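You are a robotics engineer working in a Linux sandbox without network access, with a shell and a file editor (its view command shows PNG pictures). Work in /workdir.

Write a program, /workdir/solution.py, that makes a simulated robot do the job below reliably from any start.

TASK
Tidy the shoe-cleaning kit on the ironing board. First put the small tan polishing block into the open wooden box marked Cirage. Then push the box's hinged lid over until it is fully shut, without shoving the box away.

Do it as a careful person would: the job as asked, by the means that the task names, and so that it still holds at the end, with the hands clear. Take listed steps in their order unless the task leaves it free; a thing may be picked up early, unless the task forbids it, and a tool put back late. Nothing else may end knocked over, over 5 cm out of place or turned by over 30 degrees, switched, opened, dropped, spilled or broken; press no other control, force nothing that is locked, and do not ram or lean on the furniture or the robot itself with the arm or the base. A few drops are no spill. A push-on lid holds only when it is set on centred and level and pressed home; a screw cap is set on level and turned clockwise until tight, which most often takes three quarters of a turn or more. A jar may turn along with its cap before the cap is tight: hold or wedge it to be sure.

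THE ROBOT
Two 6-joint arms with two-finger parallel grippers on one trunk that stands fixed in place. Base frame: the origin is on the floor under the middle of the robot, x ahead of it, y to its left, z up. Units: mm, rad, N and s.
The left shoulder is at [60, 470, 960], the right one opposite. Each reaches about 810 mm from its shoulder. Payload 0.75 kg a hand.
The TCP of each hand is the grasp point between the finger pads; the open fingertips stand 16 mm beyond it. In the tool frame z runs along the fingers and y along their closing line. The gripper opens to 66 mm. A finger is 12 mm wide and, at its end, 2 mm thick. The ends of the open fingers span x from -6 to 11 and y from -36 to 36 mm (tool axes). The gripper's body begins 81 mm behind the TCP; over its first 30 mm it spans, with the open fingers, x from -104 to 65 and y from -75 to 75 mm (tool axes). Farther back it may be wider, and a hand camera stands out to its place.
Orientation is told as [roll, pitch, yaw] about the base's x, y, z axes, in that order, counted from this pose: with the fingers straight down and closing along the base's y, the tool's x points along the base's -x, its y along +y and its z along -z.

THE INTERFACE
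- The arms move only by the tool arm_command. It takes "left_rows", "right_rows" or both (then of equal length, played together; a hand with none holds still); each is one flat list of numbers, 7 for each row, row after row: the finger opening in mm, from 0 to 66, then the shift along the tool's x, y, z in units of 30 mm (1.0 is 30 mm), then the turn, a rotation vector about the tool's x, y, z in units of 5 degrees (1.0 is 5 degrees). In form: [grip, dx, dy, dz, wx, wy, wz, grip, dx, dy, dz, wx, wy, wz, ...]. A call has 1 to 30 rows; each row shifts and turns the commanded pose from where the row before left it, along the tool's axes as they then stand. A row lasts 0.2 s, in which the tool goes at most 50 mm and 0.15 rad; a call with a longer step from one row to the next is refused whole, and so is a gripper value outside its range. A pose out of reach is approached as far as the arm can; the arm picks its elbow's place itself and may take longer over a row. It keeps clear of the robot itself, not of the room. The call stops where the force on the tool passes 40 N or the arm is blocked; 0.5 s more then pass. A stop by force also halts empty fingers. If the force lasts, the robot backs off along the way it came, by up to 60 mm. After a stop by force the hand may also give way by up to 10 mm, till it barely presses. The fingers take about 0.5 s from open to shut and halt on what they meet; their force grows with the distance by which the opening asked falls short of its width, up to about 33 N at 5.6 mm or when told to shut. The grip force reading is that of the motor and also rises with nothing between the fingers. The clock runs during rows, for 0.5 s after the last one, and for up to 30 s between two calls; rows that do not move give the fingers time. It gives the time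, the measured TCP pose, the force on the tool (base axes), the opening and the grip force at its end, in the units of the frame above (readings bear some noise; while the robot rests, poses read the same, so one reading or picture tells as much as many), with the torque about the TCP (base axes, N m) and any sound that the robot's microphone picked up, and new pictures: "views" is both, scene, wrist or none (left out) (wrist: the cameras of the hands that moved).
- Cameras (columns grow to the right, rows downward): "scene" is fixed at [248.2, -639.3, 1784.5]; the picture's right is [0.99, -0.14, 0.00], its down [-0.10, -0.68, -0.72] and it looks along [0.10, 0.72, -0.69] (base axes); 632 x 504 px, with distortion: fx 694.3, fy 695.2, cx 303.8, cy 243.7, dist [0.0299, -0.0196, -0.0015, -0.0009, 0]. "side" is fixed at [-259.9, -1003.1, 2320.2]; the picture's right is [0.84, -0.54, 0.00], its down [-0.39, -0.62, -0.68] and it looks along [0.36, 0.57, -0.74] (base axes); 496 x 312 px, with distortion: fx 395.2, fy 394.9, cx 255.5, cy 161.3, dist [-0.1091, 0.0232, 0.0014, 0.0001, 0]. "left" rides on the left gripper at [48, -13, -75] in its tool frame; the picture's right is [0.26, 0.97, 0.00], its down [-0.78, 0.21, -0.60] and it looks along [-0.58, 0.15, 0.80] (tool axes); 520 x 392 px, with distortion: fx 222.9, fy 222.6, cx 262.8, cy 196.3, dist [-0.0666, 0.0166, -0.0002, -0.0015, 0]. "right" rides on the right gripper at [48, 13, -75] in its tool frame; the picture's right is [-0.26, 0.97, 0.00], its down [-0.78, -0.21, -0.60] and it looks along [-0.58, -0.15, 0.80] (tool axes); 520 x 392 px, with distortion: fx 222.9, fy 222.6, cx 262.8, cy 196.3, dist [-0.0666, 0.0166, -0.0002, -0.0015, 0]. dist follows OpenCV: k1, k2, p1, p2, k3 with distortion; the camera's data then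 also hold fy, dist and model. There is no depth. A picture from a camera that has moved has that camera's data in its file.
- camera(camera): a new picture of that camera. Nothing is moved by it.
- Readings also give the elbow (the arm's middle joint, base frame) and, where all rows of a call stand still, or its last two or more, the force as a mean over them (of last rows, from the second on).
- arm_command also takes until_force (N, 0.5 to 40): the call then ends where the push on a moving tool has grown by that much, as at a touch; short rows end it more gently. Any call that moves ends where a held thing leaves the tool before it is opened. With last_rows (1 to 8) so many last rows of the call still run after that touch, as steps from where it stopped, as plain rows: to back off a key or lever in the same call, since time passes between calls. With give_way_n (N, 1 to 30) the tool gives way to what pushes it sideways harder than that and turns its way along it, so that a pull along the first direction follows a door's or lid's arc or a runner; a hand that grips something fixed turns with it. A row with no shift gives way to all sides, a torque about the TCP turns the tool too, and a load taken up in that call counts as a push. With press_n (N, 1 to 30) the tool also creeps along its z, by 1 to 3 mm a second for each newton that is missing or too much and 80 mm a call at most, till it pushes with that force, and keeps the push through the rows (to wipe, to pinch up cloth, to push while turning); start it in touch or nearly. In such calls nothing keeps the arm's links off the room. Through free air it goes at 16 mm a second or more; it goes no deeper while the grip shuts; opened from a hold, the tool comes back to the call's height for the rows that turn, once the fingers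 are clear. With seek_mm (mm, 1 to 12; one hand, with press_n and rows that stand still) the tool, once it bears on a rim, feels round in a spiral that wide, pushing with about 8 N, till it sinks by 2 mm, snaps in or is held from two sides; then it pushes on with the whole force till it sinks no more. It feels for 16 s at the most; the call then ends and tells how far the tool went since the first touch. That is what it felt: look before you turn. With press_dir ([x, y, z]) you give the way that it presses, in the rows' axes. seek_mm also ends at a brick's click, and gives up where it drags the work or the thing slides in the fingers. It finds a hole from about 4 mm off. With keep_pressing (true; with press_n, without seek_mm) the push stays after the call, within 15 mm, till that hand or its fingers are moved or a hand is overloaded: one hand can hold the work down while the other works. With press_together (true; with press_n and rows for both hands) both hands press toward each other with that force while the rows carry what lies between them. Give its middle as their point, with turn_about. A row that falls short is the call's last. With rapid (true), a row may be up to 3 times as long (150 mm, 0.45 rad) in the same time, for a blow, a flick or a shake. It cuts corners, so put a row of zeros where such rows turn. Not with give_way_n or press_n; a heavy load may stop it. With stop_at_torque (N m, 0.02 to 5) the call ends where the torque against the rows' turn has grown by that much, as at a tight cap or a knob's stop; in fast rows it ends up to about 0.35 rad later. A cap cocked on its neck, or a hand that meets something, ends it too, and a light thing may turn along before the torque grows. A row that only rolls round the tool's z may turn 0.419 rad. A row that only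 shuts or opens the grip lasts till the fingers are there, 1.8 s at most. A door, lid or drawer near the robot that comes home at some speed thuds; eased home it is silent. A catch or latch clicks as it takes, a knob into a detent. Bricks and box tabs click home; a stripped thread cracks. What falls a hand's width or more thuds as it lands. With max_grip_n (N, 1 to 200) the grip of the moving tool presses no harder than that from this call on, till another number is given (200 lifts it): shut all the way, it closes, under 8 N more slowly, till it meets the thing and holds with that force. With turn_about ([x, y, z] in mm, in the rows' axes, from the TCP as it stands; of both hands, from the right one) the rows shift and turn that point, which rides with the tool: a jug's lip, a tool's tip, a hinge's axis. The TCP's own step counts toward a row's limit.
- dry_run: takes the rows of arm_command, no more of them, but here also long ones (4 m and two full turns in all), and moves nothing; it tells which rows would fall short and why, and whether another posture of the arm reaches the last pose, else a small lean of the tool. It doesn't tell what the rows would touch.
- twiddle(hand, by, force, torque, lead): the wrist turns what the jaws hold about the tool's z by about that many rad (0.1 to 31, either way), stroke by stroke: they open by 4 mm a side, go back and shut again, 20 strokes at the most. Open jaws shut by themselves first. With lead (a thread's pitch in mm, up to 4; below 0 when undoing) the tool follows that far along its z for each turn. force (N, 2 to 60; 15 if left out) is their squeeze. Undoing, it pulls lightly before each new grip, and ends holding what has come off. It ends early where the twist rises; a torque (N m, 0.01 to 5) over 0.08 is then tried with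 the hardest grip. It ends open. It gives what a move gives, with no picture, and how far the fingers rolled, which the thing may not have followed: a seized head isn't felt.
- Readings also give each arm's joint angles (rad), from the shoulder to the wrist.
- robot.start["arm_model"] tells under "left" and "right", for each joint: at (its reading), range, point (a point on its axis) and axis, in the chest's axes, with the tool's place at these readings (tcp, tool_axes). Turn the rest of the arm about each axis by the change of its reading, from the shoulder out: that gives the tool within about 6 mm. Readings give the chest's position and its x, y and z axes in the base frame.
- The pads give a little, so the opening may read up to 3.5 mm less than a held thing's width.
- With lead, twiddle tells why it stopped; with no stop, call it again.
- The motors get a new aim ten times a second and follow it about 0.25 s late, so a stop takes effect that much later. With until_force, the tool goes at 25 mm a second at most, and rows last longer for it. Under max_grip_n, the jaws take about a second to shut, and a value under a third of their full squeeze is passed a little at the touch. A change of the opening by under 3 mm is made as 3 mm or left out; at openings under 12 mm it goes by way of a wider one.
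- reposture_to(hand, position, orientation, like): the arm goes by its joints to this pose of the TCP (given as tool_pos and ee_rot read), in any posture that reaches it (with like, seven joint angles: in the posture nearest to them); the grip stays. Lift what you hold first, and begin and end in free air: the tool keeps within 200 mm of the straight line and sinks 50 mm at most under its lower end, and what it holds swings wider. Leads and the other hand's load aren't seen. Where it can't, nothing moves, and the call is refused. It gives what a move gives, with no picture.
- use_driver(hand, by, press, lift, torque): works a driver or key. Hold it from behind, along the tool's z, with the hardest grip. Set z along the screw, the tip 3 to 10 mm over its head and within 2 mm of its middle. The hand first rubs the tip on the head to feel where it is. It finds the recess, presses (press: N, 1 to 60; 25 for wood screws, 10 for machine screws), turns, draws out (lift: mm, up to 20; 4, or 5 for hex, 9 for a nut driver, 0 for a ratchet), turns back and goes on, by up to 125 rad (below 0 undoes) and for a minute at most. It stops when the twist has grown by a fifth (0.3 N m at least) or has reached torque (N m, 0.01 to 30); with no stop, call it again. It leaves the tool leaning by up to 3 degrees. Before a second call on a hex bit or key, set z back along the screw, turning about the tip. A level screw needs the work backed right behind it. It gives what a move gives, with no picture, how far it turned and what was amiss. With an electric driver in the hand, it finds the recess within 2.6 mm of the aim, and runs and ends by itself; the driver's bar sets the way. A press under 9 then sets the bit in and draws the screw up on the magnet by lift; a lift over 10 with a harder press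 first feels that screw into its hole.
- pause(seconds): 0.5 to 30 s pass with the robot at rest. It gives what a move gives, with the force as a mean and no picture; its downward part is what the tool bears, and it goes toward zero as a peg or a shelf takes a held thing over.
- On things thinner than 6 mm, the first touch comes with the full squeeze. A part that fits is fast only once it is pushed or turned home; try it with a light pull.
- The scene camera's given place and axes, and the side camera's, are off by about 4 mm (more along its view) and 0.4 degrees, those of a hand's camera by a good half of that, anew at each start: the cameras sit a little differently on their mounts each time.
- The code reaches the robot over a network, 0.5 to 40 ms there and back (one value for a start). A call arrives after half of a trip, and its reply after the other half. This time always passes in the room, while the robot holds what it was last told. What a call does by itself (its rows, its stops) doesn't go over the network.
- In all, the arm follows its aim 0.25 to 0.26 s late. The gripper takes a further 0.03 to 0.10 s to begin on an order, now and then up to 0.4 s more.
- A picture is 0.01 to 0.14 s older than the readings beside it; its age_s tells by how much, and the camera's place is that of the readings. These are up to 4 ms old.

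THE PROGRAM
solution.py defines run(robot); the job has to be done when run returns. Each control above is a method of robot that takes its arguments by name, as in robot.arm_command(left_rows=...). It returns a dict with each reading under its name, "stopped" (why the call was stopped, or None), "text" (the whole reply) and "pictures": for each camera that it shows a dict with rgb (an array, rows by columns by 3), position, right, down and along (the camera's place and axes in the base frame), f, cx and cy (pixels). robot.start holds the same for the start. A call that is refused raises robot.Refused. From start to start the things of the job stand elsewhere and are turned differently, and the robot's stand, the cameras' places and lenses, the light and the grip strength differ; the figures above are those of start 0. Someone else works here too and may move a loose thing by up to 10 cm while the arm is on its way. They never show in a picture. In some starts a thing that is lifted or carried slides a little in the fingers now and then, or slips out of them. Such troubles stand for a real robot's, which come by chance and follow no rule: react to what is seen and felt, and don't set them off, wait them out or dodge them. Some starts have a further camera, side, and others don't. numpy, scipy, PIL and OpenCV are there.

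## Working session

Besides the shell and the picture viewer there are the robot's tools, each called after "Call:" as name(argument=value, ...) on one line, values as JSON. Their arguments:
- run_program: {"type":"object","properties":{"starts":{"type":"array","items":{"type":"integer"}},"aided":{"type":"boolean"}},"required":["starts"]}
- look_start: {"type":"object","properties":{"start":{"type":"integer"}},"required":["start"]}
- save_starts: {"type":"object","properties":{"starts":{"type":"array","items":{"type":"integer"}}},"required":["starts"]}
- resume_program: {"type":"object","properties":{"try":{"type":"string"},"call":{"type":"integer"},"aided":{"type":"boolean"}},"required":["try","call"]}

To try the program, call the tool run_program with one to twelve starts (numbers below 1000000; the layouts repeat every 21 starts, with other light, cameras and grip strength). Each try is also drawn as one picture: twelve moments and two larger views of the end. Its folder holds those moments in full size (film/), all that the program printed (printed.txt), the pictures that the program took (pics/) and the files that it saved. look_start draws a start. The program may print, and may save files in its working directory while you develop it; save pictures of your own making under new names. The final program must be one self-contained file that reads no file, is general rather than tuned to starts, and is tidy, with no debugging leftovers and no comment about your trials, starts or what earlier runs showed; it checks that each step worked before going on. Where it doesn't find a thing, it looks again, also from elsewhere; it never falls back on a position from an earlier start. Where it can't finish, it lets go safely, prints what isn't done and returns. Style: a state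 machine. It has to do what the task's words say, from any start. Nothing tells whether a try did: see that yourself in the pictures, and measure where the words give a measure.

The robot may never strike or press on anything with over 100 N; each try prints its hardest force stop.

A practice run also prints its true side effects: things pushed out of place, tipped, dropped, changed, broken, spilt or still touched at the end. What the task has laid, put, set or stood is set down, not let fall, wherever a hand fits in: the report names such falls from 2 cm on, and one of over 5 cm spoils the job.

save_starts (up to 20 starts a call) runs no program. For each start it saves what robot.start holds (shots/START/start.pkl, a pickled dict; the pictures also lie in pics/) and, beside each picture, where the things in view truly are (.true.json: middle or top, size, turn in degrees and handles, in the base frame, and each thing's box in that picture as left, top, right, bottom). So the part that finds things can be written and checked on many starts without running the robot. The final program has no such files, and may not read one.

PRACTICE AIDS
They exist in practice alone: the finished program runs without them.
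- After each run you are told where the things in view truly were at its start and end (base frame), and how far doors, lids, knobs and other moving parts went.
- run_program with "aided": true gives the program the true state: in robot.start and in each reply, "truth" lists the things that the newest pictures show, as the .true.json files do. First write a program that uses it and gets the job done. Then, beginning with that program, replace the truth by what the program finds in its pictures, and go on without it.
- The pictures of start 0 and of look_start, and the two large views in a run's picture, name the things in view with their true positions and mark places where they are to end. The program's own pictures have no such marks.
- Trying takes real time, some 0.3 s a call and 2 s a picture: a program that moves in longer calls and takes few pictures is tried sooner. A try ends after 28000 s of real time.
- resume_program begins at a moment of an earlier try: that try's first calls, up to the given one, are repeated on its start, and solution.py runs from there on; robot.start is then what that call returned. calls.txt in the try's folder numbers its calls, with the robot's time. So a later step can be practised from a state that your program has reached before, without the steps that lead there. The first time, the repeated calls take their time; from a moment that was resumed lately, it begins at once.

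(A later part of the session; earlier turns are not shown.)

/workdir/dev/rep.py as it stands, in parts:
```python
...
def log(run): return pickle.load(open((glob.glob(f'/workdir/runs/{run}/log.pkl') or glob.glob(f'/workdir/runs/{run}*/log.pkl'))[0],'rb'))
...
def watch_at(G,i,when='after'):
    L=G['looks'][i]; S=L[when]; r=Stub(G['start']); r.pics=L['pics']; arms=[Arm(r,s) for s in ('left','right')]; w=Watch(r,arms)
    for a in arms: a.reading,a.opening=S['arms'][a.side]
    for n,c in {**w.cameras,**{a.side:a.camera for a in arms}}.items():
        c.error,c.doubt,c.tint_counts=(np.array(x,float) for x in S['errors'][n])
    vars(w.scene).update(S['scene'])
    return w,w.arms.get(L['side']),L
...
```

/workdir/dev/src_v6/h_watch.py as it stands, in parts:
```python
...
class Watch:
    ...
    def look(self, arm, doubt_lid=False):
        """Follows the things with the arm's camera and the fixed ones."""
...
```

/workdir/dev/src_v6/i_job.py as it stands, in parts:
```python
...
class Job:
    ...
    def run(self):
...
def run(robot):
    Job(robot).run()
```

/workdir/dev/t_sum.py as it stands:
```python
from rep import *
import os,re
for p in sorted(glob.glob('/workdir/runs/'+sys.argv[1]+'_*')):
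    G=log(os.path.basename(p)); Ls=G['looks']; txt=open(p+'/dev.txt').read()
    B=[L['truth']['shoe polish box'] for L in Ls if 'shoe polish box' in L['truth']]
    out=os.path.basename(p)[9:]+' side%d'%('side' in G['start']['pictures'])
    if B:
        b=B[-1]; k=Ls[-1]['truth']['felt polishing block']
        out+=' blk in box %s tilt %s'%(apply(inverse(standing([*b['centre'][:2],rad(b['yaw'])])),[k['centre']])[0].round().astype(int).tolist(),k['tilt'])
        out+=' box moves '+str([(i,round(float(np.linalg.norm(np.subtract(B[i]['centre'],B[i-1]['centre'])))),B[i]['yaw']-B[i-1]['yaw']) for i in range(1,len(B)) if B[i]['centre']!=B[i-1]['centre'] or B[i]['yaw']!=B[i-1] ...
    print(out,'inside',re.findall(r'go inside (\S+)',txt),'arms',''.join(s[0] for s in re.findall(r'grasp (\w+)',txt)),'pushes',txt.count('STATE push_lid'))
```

Call:
run_program(starts=[511,1015,1001,1021,1036], aided=true)

```text
start 511: the program ran to its end; ended at 233 s after 159 calls; force stops 0; side effects: none; picture: runs/022_start511/film.png
truly, at the start (base frame, mm): felt polishing block middle [293.0, -268.0, 895.0], turned -21.0 degrees; shoe polish box middle [494.0, -143.0, 929.0], turned -175.0 degrees; shoe polish box lid middle [501.0, -219.0, 1039.0], turned to 100.3 degrees (shut 0.0, open 105.0); string drawer middle [538.0, -180.0, 1316.0], slid to 0.0 (shut 0.0, open 133.0); pegs drawer middle [538.0, -360.0, 1316.0], slid to 0.0 (shut 0.0, open 133.0); corks drawer middle [538.0, 0.0, 1316.0], slid to 0.0 (shut 0.0, open 133.0); soap drawer middle [538.0, -180.0, 1466.0], slid to 0.0 (shut 0.0, open 133.0); back kitchen light switch middle [650.0, 310.0, 1193.0], turned to 22.0 degrees (shut -22.0, open 22.0); moulds drawer middle [538.0,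 -360.0, 1466.0], slid to 0.0 (shut 0.0, open 133.0); creased napkin middle [402.0, -445.0, 880.0], its own corners [[283.0, -318.0, 880.0], [272.0, -544.0, 883.0], [502.0, -559.0, 880.0], [515.0, -335.0, 881.0]], 100% lying open; nuts drawer middle [538.0, 0.0, 1466.0], slid to 0.0 (shut 0.0, open 133.0); lids drawer middle [538.0, -540.0, 1316.0], slid to 0.0 (shut 0.0, open 133.0)
truly, at the end (base frame, mm): shoe polish box middle [494.0, -143.0, 929.0], turned -175.0 degrees; shoe polish box lid middle [494.0, -142.0, 983.0], turned to -0.0 degrees (shut 0.0, open 105.0); creased napkin middle [402.0, -445.0, 880.0], its own corners [[283.0, -318.0, 880.0], [272.0, -544.0, 883.0], [502.0, -559.0, 880.0], [515.0, -335.0, 881.0]], 100% lying open; pegs drawer middle [538.0, -360.0, 1316.0], slid to 0.0 (shut 0.0, open 133.0); ironing board middle [397.0, -549.0, 439.0], turned -90.0 degrees; string drawer middle [538.0, -180.0, 1316.0], slid to 0.0 (shut 0.0, open 133.0); lids drawer middle [538.0, -540.0, 1316.0], slid to 0.0 (shut 0.0, open 133.0); back kitchen light switch middle [650.0, 310.0, 1193.0], turned to 22.0 degrees (shut -22.0, open 22.0); napkin middle [398.0, -710.0, 881.0], its own corners [[289.0, -617.0, 880.0], [290.0, -622.0, 881.0], [296.0, -620.0, 882.0], [300.0, -617.0, 883.0]], 26% lying open
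truly, parts that move: shoe polish box lid turns from 0 (shut) to 105 (open) degrees: 100.3 at the start, -0 to 100.4 on the way, -0 at the end; string drawer slides from 0 (shut) to 133 (open) mm: 0 at the start, 0 to 0 on the way, 0 at the end; pegs drawer slides from 0 (shut) to 133 (open) mm: 0 at the start, 0 to 0 on the way, 0 at the end; corks drawer slides from 0 (shut) to 133 (open) mm: 0 at the start, 0 to 0 on the way, 0 at the end; soap drawer slides from 0 (shut) to 133 (open) mm: 0 at the start, 0 to 0 on the way, 0 at the end; back kitchen light switch turns from -22 (shut) to 22 (open) degrees: 22 at the start, 22 to 22 on the way, 22 at the end; moulds drawer slides from 0 (shut) to 133 (open) mm: 0 at the start, 0 to 0 on the way, 0 at the end; nuts drawer slides from 0 (shut) to 133 (open) mm: 0 at the start, 0 to 0 on the way, 0 at the end
   !! call 141 heard thud
The block is in the box and the lid is shut.
cpu 155 s, sim 233 s, looks 40

start 1015: the program ran to its end; ended at 226 s after 152 calls; force stops 0; side effects: none; picture: runs/022_start1015/film.png
truly, at the start (base frame, mm): felt polishing block middle [293.0, -268.0, 895.0], turned -21.0 degrees; shoe polish box middle [494.0, -143.0, 929.0], turned -175.0 degrees; shoe polish box lid middle [501.0, -219.0, 1039.0], turned to 100.3 degrees (shut 0.0, open 105.0); string drawer middle [538.0, -180.0, 1316.0], slid to 0.0 (shut 0.0, open 133.0); pegs drawer middle [538.0, -360.0, 1316.0], slid to 0.0 (shut 0.0, open 133.0); corks drawer middle [538.0, 0.0, 1316.0], slid to 0.0 (shut 0.0, open 133.0); soap drawer middle [538.0, -180.0, 1466.0], slid to 0.0 (shut 0.0, open 133.0); moulds drawer middle [538.0, -360.0, 1466.0], slid to 0.0 (shut 0.0, open 133.0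); creased napkin middle [402.0, -445.0, 880.0], its own corners [[283.0, -318.0, 880.0], [272.0, -544.0, 883.0], [503.0, -558.0, 880.0], [515.0, -335.0, 881.0]], 100% lying open; lids drawer middle [538.0, -540.0, 1316.0], slid to 0.0 (shut 0.0, open 133.0); nuts drawer middle [538.0, 0.0, 1466.0], slid to 0.0 (shut 0.0, open 133.0)
truly, at the end (base frame, mm): shoe polish box middle [494.0, -143.0, 929.0], turned -175.0 degrees; shoe polish box lid middle [494.0, -142.0, 983.0], turned to -0.0 degrees (shut 0.0, open 105.0); creased napkin middle [402.0, -445.0, 880.0], its own corners [[283.0, -318.0, 880.0], [272.0, -544.0, 883.0], [503.0, -558.0, 880.0], [515.0, -335.0, 881.0]], 100% lying open; ironing board middle [397.0, -549.0, 439.0], turned -90.0 degrees; pegs drawer middle [538.0, -360.0, 1316.0], slid to 0.0 (shut 0.0, open 133.0); string drawer middle [538.0, -180.0, 1316.0], slid to 0.0 (shut 0.0, open 133.0); lids drawer middle [538.0, -540.0, 1316.0], slid to 0.0 (shut 0.0, open 133.0); napkin middle [398.0, -710.0, 881.0], its own corners [[290.0, -616.0, 880.0], [290.0, -621.0, 881.0], [296.0, -620.0, 882.0], [300.0, -617.0, 883.0]], 26% lying open
truly, parts that move: shoe polish box lid turns from 0 (shut) to 105 (open) degrees: 100.3 at the start, -0 to 100.5 on the way, -0 at the end; string drawer slides from 0 (shut) to 133 (open) mm: 0 at the start, 0 to 0 on the way, 0 at the end; pegs drawer slides from 0 (shut) to 133 (open) mm: 0 at the start, 0 to 0 on the way, 0 at the end; corks drawer slides from 0 (shut) to 133 (open) mm: 0 at the start, 0 to 0 on the way, 0 at the end; soap drawer slides from 0 (shut) to 133 (open) mm: 0 at the start, 0 to 0 on the way, 0 at the end; moulds drawer slides from 0 (shut) to 133 (open) mm: 0 at the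 start, 0 to 0 on the way, 0 at the end; lids drawer slides from 0 (shut) to 133 (open) mm: 0 at the start, 0 to 0 on the way, 0 at the end; nuts drawer slides from 0 (shut) to 133 (open) mm: 0 at the start, 0 to 0 on the way, 0 at the end
   !! call 134 heard thud
The block is in the box and the lid is shut.
cpu 153 s, sim 226 s, looks 39

start 1001: the program ran to its end; ended at 201 s after 122 calls; force stops 0; side effects: none; picture: runs/022_start1001/film.png
truly, at the start (base frame, mm): felt polishing block middle [347.0, -27.0, 895.0], turned 34.0 degrees; shoe polish box middle [492.0, -12.0, 929.0], turned -88.0 degrees; shoe polish box lid middle [568.0, -9.0, 1039.0], turned to 100.3 degrees (shut 0.0, open 105.0); napkin middle [448.0, -560.0, 881.0], its own corners [[340.0, -466.0, 880.0], [340.0, -471.0, 881.0], [346.0, -470.0, 882.0], [350.0, -467.0, 883.0]], 26% lying open; lids drawer middle [588.0, -390.0, 1316.0], slid to 0.0 (shut 0.0, open 133.0); radish drawer middle [588.0, -570.0, 1316.0], slid to 0.0 (shut 0.0, open 133.0); creased napkin middle [452.0, -295.0, 880.0], its own corners [[333.0, -168.0, 880.0], [322.0, -394.0, 883.0], [553.0, -408.0, 880.0], [565.0, -185.0, 881.0]], 100% lying open; ironing board middle [447.0, -399.0, 439.0], turned -90.0 degrees; back kitchen light switch middle [700.0, 460.0, 1193.0], turned to 22.0 degrees (shut -22.0, open 22.0); pegs drawer middle [588.0, -210.0, 1316.0], slid to 0.0 (shut 0.0, open 133.0); leek drawer middle [588.0, -750.0, 1316.0], slid to 0.0 (shut 0.0, open 133.0); bay drawer middle [588.0, -390.0, 1466.0], slid to 0.0 (shut 0.0, open 133.0); thyme drawer middle [588.0, -570.0, 1466.0], slid to 0.0 (shut 0.0, open 133.0)
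truly, at the end (base frame, mm): shoe polish box middle [492.0, -12.0, 929.0], turned -88.0 degrees; shoe polish box lid middle [491.0, -12.0, 983.0], turned to -0.0 degrees (shut 0.0, open 105.0); creased napkin middle [452.0, -295.0, 880.0], its own corners [[333.0, -168.0, 880.0], [322.0, -394.0, 883.0], [553.0, -408.0, 880.0], [565.0, -185.0, 881.0]], 100% lying open; ironing board middle [447.0, -399.0, 439.0], turned -90.0 degrees; pegs drawer middle [588.0, -210.0, 1316.0], slid to 0.0 (shut 0.0, open 133.0); lids drawer middle [588.0, -390.0, 1316.0], slid to 0.0 (shut 0.0, open 133.0); napkin middle [448.0, -560.0, 881.0], its own corners [[340.0, -466.0, 880.0], [340.0, -471.0, 881.0], [346.0, -470.0, 882.0], [350.0, -467.0, 883.0]], 26% lying open; string drawer middle [588.0, -30.0, 1316.0], slid to 0.0 (shut 0.0, open 133.0); back kitchen light switch middle [700.0, 460.0, 1193.0], turned to 22.0 degrees (shut -22.0, open 22.0); moulds drawer middle [588.0, -210.0, 1466.0], slid to 0.0 (shut 0.0, open 133.0)
truly, parts that move: shoe polish box lid turns from 0 (shut) to 105 (open) degrees: 100.3 at the start, -0 to 100.4 on the way, -0 at the end; lids drawer slides from 0 (shut) to 133 (open) mm: 0 at the start, 0 to 0 on the way, 0 at the end; radish drawer slides from 0 (shut) to 133 (open) mm: 0 at the start, 0 to 0 on the way, 0 at the end; back kitchen light switch turns from -22 (shut) to 22 (open) degrees: 22 at the start, 22 to 22 on the way, 22 at the end; pegs drawer slides from 0 (shut) to 133 (open) mm: 0 at the start, 0 to 0 on the way, 0 at the end; leek drawer slides from 0 (shut) to 133 (open) mm: 0 at the start, 0 to 0 on the way, 0 at the end; bay drawer slides from 0 (shut) to 133 (open) mm: 0 at the start, 0 to 0 on the way, 0 at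 the end; thyme drawer slides from 0 (shut) to 133 (open) mm: 0 at the start, 0 to 0 on the way, 0 at the end
   !! call 108 heard thud
The block is in the box and the lid is shut.
cpu 134 s, sim 201 s, looks 31

start 1021: the program ran to its end; ended at 196 s after 126 calls; force stops 0; side effects: none; picture: runs/022_start1021/film.png
truly, at the start (base frame, mm): felt polishing block middle [436.0, -114.0, 895.0], turned 138.0 degrees; shoe polish box middle [479.0, 14.0, 929.0], turned 6.0 degrees; shoe polish box lid middle [471.0, 90.0, 1039.0], turned to 100.3 degrees (shut 0.0, open 105.0); napkin middle [448.0, -560.0, 881.0], its own corners [[340.0, -466.0, 880.0], [340.0, -471.0, 881.0], [346.0, -470.0, 882.0], [350.0, -467.0, 883.0]], 26% lying open; lids drawer middle [588.0, -390.0, 1316.0], slid to 0.0 (shut 0.0, open 133.0); radish drawer middle [588.0, -570.0, 1316.0], slid to 0.0 (shut 0.0, open 133.0); creased napkin middle [452.0, -295.0, 880.0], its own corners [[333.0, -168.0, 880.0], [322.0, -394.0, 883.0], [553.0, -408.0, 880.0], [565.0, -185.0, 881.0]], 100% lying open; ironing board middle [447.0, -399.0, 439.0], turned -90.0 degrees; pegs drawer middle [588.0, -210.0, 1316.0], slid to 0.0 (shut 0.0, open 133.0); bay drawer middle [588.0, -390.0, 1466.0], slid to 0.0 (shut 0.0, open 133.0); spice jar middle [594.0, -390.0, 1466.0], turned -90.0 degrees; thyme drawer middle [588.0, -570.0, 1466.0], slid to 0.0 (shut 0.0, open 133.0)
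truly, at the end (base frame, mm): shoe polish box middle [479.0, 14.0, 929.0], turned 6.0 degrees; shoe polish box lid middle [479.0, 13.0, 983.0], turned to -0.0 degrees (shut 0.0, open 105.0); creased napkin middle [452.0, -295.0, 880.0], its own corners [[333.0, -168.0, 880.0], [322.0, -394.0, 883.0], [553.0, -408.0, 880.0], [565.0, -185.0, 881.0]], 100% lying open; string drawer middle [588.0, -30.0, 1316.0], slid to 0.0 (shut 0.0, open 133.0); corks drawer middle [588.0, 150.0, 1316.0], slid to 0.0 (shut 0.0, open 133.0)
truly, parts that move: shoe polish box lid turns from 0 (shut) to 105 (open) degrees: 100.3 at the start, -0 to 100.4 on the way, -0 at the end; lids drawer slides from 0 (shut) to 133 (open) mm: 0 at the start, 0 to 0 on the way, 0 at the end; radish drawer slides from 0 (shut) to 133 (open) mm: 0 at the start, 0 to 0 on the way, 0 at the end; pegs drawer slides from 0 (shut) to 133 (open) mm: 0 at the start, 0 to 0 on the way, 0 at the end; bay drawer slides from 0 (shut) to 133 (open) mm: 0 at the start, 0 to 0 on the way, 0 at the end; thyme drawer slides from 0 (shut) to 133 (open) mm: 0 at the start, 0 to 0 on the way, 0 at the end; string drawer slides from 0 (shut) to 133 (open) mm: 0 at the start, 0 to 0 on the way, 0 at the end; moulds drawer slides from 0 (shut) to 133 (open) mm: 0 at the start, 0 to 0 on the way, 0 at the end
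   !! call 116 heard thud
The block is in the box and the lid is shut.
cpu 131 s, sim 196 s, looks 32

start 1036: the program ran to its end; ended at 221 s after 153 calls; force stops 0; side effects: none; picture: runs/022_start1036/film.png
truly, at the start (base frame, mm): felt polishing block middle [293.0, -268.0, 895.0], turned -21.0 degrees; shoe polish box middle [494.0, -143.0, 929.0], turned -175.0 degrees; shoe polish box lid middle [501.0, -219.0, 1039.0], turned to 100.3 degrees (shut 0.0, open 105.0); string drawer middle [538.0, -180.0, 1316.0], slid to 0.0 (shut 0.0, open 133.0); pegs drawer middle [538.0, -360.0, 1316.0], slid to 0.0 (shut 0.0, open 133.0); corks drawer middle [538.0, 0.0, 1316.0], slid to 0.0 (shut 0.0, open 133.0); soap drawer middle [538.0, -180.0, 1466.0], slid to 0.0 (shut 0.0, open 133.0); back kitchen light switch middle [650.0, 310.0, 1193.0], turned to 22.0 degrees (shut -22.0, open 22.0); moulds drawer middle [538.0, -360.0, 1466.0], slid to 0.0 (shut 0.0, open 133.0); creased napkin middle [402.0, -445.0, 880.0], its own corners [[283.0, -318.0, 880.0], [272.0, -544.0, 883.0], [503.0, -558.0, 880.0], [515.0, -335.0, 881.0]], 100% lying open; lids drawer middle [538.0, -540.0, 1316.0], slid to 0.0 (shut 0.0, open 133.0); nuts drawer middle [538.0, 0.0, 1466.0], slid to 0.0 (shut 0.0, open 133.0)
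truly, at the end (base frame, mm): shoe polish box middle [494.0, -143.0, 929.0], turned -175.0 degrees; shoe polish box lid middle [494.0, -142.0, 983.0], turned to -0.0 degrees (shut 0.0, open 105.0); creased napkin middle [402.0, -445.0, 880.0], its own corners [[283.0, -318.0, 880.0], [272.0, -544.0, 883.0], [503.0, -558.0, 880.0], [515.0, -335.0, 881.0]], 100% lying open; ironing board middle [397.0, -549.0, 439.0], turned -90.0 degrees; pegs drawer middle [538.0, -360.0, 1316.0], slid to 0.0 (shut 0.0, open 133.0); string drawer middle [538.0, -180.0, 1316.0], slid to 0.0 (shut 0.0, open 133.0); lids drawer middle [538.0, -540.0, 1316.0], slid to 0.0 (shut 0.0, open 133.0); back kitchen light switch middle [650.0, 310.0, 1193.0], turned to 22.0 degrees (shut -22.0, open 22.0); napkin middle [398.0, -710.0, 881.0], its own corners [[290.0, -616.0, 880.0], [290.0, -621.0, 881.0], [296.0, -620.0, 882.0], [300.0, -617.0, 883.0]], 26% lying open
truly, parts that move: shoe polish box lid turns from 0 (shut) to 105 (open) degrees: 100.3 at the start, -0 to 100.5 on the way, -0 at the end; string drawer slides from 0 (shut) to 133 (open) mm: 0 at the start, 0 to 0 on the way, 0 at the end; pegs drawer slides from 0 (shut) to 133 (open) mm: 0 at the start, 0 to 0 on the way, 0 at the end; corks drawer slides from 0 (shut) to 133 (open) mm: 0 at the start, 0 to 0 on the way, 0 at the end; soap drawer slides from 0 (shut) to 133 (open) mm: 0 at the start, 0 to 0 on the way, 0 at the end; back kitchen light switch turns from -22 (shut) to 22 (open) degrees: 22 at the start, 22 to 22 on the way, 22 at the end; moulds drawer slides from 0 (shut) to 133 (open) mm: 0 at the start, 0 to 0 on the way, 0 at the end; lids drawer slides from 0 (shut) to 133 (open) mm: 0 at the start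, 0 to 0 on the way, 0 at the end
   !! call 135 heard thud
The block is in the box and the lid is shut.
cpu 148 s, sim 217 s, looks 39
```

```bash
cd /workdir/dev; export OMP_NUM_THREADS=1; python t_sum.py 022 | cut -c1-160; grep -v '^     go [0-9]' ../runs/022_start511/dev.txt | cut -c1-130 | head -16; cat > t_cpu.py <<'EOF'
from rep import *
G=log('022_start511'); import cProfile,pstats
w,arm,L=watch_at(G,20,'before'); cProfile.run('w.look(arm)','/tmp/p'); pstats.Stats('/tmp/p').sort_stats('cumtime').print_stats(12)
EOF
python t_cpu.py | grep -E 'seconds|find_box|fit_box|coverage|probe|_picture' | cut -c1-110
```

```text
1001 side1 blk in box [-36, 2, 22] tilt 0 box moves [] inside ['1.00'] arms rrr pushes 1
1015 side1 blk in box [-8, 0, 22] tilt 0 box moves [] inside ['0.92'] arms rrr pushes 1
1021 side1 blk in box [39, 5, 22] tilt 0 box moves [] inside ['1.00'] arms rrr pushes 1
1036 side1 blk in box [-9, 2, 22] tilt 0 box moves [] inside ['0.73'] arms rrr pushes 1
511 side1 blk in box [-10, 5, 22] tilt 0 box moves [] inside ['0.87'] arms rrr pushes 1
STATE find_things
   L0 c0 t0
STATE decide
STATE look_around
   L1 c4 t7 box[106:138/98:131/35:50] lid 100 eB [-0.6 -8.8 -1.5] tl 100 d 10.2 F 23
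   L2 c8 t14 box[112:137/101:135/35:50] lid 101 eB [ 0.8 -8.1 -1.8] tl 100 d 5.5 F 7
STATE take_stock
   L3 c11 t14 box[112:136/102:137/35:50] lid 101 eB [ 1.1 -8.1 -1.8] tl 100 d 0.4 F 7
     go seek: stowed False block (array([ 289.1, -270.5,  895. ]), array([0., 0., 1.])) None
STATE decide
STATE plan_grasp
grasp right 14 tight 1
STATE survey
   L4 c15 t34 box[50:74/101:136/31:46] lid 99 blk[53:56/10:11/4:5] eB [ 0.9 -8.3 -1.8] tl 100 eK [0.1 1.2 0. ] tilt 0/0 d 3.1 F 15
   L5 c19 t41 box[82:86/100:135/34:50] lid 100 blk[63:66/10:11/4:5] eB [ 0.7 -7.1 -1.6] tl 100 eK [-0.4  1.7  0. ] tilt 0/0 d 4.4 
STATE decide
         88367 function calls in 0.331 seconds
        1    0.000    0.000    0.213    0.213 <string>:541(fit_box)
        3    0.000    0.000    0.117    0.039 <string>:1415(_picture)
```

```bash
cd /workdir; ls; ls dev; wc -l dev/src/* solution.py; cat dev/harness.py; cat dev/build.py; ls -d */ | tail -40
```

```text
dev
pics
runs
shots
solution.py
start0
a.txt
b.txt
base.py
brief.sh
build.py
c.txt
carve.npy
chk.py
chk2.py
col.py
col2.py
common.py
d.txt
dev.txt
drop0.pkl
drop1.pkl
e1.py
e10.py
e2.py
e3.py
e4.py
e5.py
e6.py
e7.py
e8.py
e9.py
ed.py
el0.txt
el1.txt
fake.py
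final_v1.py
fk.py
fr.npy
h0.png
h10.png
h14.png
h19.png
h3.png
h9.png
harness.py
in4.pkl
in5_0.pkl
in5_1.pkl
lib.py
log.pkl
m0.png
m1.png
m2.py
m_act.png
m_side.png
mont.py
nudges.pkl
o.png
ortho.py
ov.py
ov2.py
ov3.py
r0.pkl
r1.pkl
rep.py
room_n.pkl
room_s.pkl
src
src_v1
src_v2
src_v3
src_v4
src_v5
src_v6
t_blk.py
t_box.py
t_boxmove.py
t_cab.py
t_cand.py
t_carve.py
t_carve2.py
t_clear.py
t_cost.py
t_cpu.py
t_drag.py
t_drop.py
t_e.py
t_edge.py
t_elb.py
t_err.py
t_felt.py
t_fence.py
t_find.py
t_first.py
t_fr.py
t_g.py
t_geo.py
t_hand.py
t_held.py
t_hist.py
t_in.py
t_in2.py
t_in3.py
t_in4.py
t_in5.py
t_kin.py
t_lag.py
t_lag2.py
t_lag3.py
t_lag4.py
t_lay.py
t_lidgap.py
t_low.py
t_mkroutes.py
t_mv.py
t_plan.py
t_post.py
t_push.py
t_push2.py
t_q.py
t_rep.py
t_rim.py
t_room.py
t_room2.py
t_route.py
t_routes.py
t_routes2.py
t_slip.py
t_sph.py
t_stop.py
t_sum.py
t_touch.py
t_touch2.py
t_tr.py
t_unused.py
t_v.py
t_wall.py
t_wall2.py
t_white.py
t_x.py
t_zoom.py
truth.py
   168 dev/src/a_head.py
   271 dev/src/b_see.py
   181 dev/src/c_find.py
   127 dev/src/d_kin.py
   216 dev/src/e_plan.py
   331 dev/src/f_poses.py
    90 dev/src/g_arm.py
   141 dev/src/h_watch.py
   364 dev/src/i_job.py
  2001 solution.py
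  3890 total


# ======== development harness (not part of the final program)
import pickle, time as _time
np.set_printoptions(precision=1, suppress=True, linewidth=200)
_LOG = []; _S = dict(state='', truth={}, pics={}, t=0, F=None, calls=0, sounds=[])
import builtins
NO_SIDE = False
SHOVE = False
_OUT = []
def print(*a):
    text = ' '.join(str(x) for x in a); _OUT.append(text)
    if not text.startswith(('   L', '     go', 'STATE', 'grasp', 'laying', 'push ')): builtins.print(text[:110])
class _Spy:
    def __init__(s, robot):
        s.r = robot; s.start = robot.start; NO_SIDE and s.start['pictures'].pop('side', None); s.Refused = robot.Refused; s._note(robot.start)
    def _note(s, d):
        for t in d.get('truth') or []: _S['truth'][t['name']] = t
        _S['pics'].update(d.get('pictures') or {})
        if 't' in d: _S['t'] = d['t']
        _S['calls'] += 1
    def camera(s, **kw):
        d = s.r.camera(**kw); s._note(d); return d
    def arm_command(s, **kw):
        d = s.r.arm_command(**kw); s._note(d); side = [k for k in kw if k.endswith('_rows')][0][:-5]
        _S['F'] = np.array(d[side + '_force'])
        _S.setdefault('moves', []).append((kw, {k: v for k, v in d.items() if k not in ('pictures', 'truth')}))
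        if d.get('heard'): print('   !! call', _S['calls'] - 1, 'heard', d.get('heard'))
        return d
def _wrap(a, p=2 * np.pi): return (a + p / 2) % p - p / 2
def _report(w, arm, before):
    sc = w.scene; tr = _S['truth']; out = f"   L{len(_LOG)} c{_S['calls'] - 1} t{_S['t']:.0f}"
    f = lambda x: '/'.join(f'{s:.0f}:{l:.0f}' for s, l in zip(x.support, x.length))
    if _S.get('box_fit'): out += f' box[{f(_S["box_fit"])}] lid {np.degrees(sc.lid):.0f}'
    if _S.get('block_fit'): out += f' blk[{f(_S["block_fit"])}]'
    b, k, l = (tr.get(n) for n in ('shoe polish box', 'felt polishing block', 'shoe polish box lid'))
    if b and sc.box is not None:
        tb = np.array([b['centre'][0], b['centre'][1], rad(b['yaw'])])
        out += f" eB {np.r_[sc.box[:2] - tb[:2], np.degrees(_wrap(sc.box[2] - tb[2]))]}" + (f" tl {l['now']:.0f}" if l else '')
        est = sc.block if sc.held is None else arm.pose() @ sc.held
        if k and est is not None:
            out += f" eK {apply(inverse(standing(sc.box)), [est[:3, 3]])[0] - apply(inverse(standing(tb)), [k['centre']])[0]} tilt {np.degrees(np.arccos(np.clip(est[2, 2], -1, 1))):.0f}/{k.get('tilt')}"
    if sc.held is not None: out += f" held {sc.held[:3, 3]} w {arm.opening}"
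    if arm: out += f" d {moved_by(arm.pose(), arm.model.tool(arm.reading + before['errors'][arm.side][0])):.1f} F {np.linalg.norm(_S['F']) if _S['F'] is not None else 0:.0f}"
    print(out)
    _LOG.append(dict(before=before, after=_snap(w), side=arm and arm.side, pics=dict(_S['pics']), truth=dict(tr), call=_S['calls'] - 1, state=_S['state']))
    _S['pics'] = {}; _S['box_fit'] = _S['block_fit'] = None
def _snap(w):
    cams = {**w.cameras, **{s: a.camera for s, a in w.arms.items()}}
    return dict(scene={k: v for k, v in vars(w.scene).items() if k != 'idle'}, errors={n: (c.error.copy(), c.doubt.copy(), c.tint_counts.astype(np.float32)) for n, c in cams.items()},
                arms={s: (a.reading.copy(), a.opening) for s, a in w.arms.items()})
def _spy_on(name):
    inner = getattr(Watch, name)
    def outer(w, *a, **kw):
        before = _snap(w); r = inner(w, *a, **kw); _report(w, a[0] if a else None, before); return r
    setattr(Watch, name, outer)
_spy_on('look'); _spy_on('first_look')
_seek = Watch.seek_block
def _spy_seek(w):
    _seek(w); b = None; sc = w.scene
    print('     go seek: stowed', sc.stowed, 'block', sc.block is not None and (sc.block[:3, 3], sc.block[2, :3]), b and (b.support, b.length))
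Watch.seek_block = _spy_seek
_inside = Watch.clarity_in_box
def _spy_inside(w):
    c = _inside(w); print('     go inside %.2f' % c); return c
Watch.clarity_in_box = _spy_inside
_follow = Arm.follow
def _spy_follow(arm, path, *a, **kw):
    n = _S['calls']
    try: return _follow(arm, path, *a, **kw)
    finally: print(f"     go {arm.steps(path)[0].sum():.0f} mm, {_S['calls'] - n} calls, short {arm.distance(path[-1]):.1f}")
Arm.follow = _spy_follow
import functools
_Dragging, _plan_grasp = Dragging, Job.plan_grasp
class _Shove(Dragging):
    LOW, HIGH = (-np.pi, -0.95, -0.95, 55, -4), (np.pi, 0.95, 0.95, 130, 4)
    def __init__(s, model, scene):
        super().__init__(model, scene); rate = s.open.rate
        s.open.rate = lambda poses: (None, np.broadcast_to(100 - np.minimum(rate(poses)[1].min(axis=(0, 1)), 200) / 2, poses.shape[:-2]))
def plan_grasp(job):
    global Dragging
    Dragging = _Dragging
    if SHOVE and job.arm and not _S.get('shoved'):
        _S['shoved'] = True; Dragging = _Shove
        job.stroke = choose_stroke(_Shove(job.arm.model, job.scene), job.arm.posture(), job.rng); print('shove', round(job.stroke.cost), job.stroke.sample)
        return job.drag_block
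    return _plan_grasp(job)
Job.plan_grasp = plan_grasp
def _spy_state(name):
    inner = getattr(Job, name)
    @functools.wraps(inner)
    def outer(job):
        print('STATE', name); _S['state'] = name; _S['job'] = job
        try: return inner(job)
        finally:
            if name == 'plan_grasp' and job.grasp: print('grasp', job.arm.side, round(job.grasp.cost), 'tight', round(float(job.grasp.tightness)))
            if name in ('plan_push', 'plan_drag') and job.stroke: print('grasp', job.arm.side, round(job.stroke.cost), job.stroke.sample)
            if name == 'carry_block' and job.laying: print('laying', round(job.laying.cost), job.laying.sample)
    setattr(Job, name, outer)
for _n in 'find_things take_stock back_off decide look_around survey plan_grasp reach_block take_block carry_block lower_block release_block put_back end_search plan_drag drag_block plan_push push_lid check_lid finish give_up'.split(): _spy_state(_n)
_teach = Fit.teach_cameras
def _spy_teach(f):
    _teach(f); _S['box_fit' if len(f.values) == 4 else 'block_fit'] = f
Fit.teach_cameras = _spy_teach
_run = run
def run(robot):
    t0 = _time.process_time()
    try: _run(_Spy(robot))
    finally:
        print('cpu %.0f s, sim %.0f s, looks %d' % (_time.process_time() - t0, _S['t'], len(_LOG)))
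        open('dev.txt', 'w').write('\n'.join(_OUT) + '\n')
        pickle.dump(dict(start={k: v for k, v in robot.start.items()}, looks=_LOG, moves=_S.get('moves')), open('log.pkl', 'wb'))
import glob,sys
def source(files=None):
    return ''.join(open(f).read() for f in sorted(glob.glob('/workdir/dev/src/*.py')) if files is None or f.split('/')[-1][0] in files)
if __name__=='__main__':
    s=source()
    if 'dev' in sys.argv: s+=open('/workdir/dev/harness.py').read()
    compile(s,'solution.py','exec')
    open('/workdir/solution.py','w').write(s)
dev/
pics/
runs/
shots/
start0/
```

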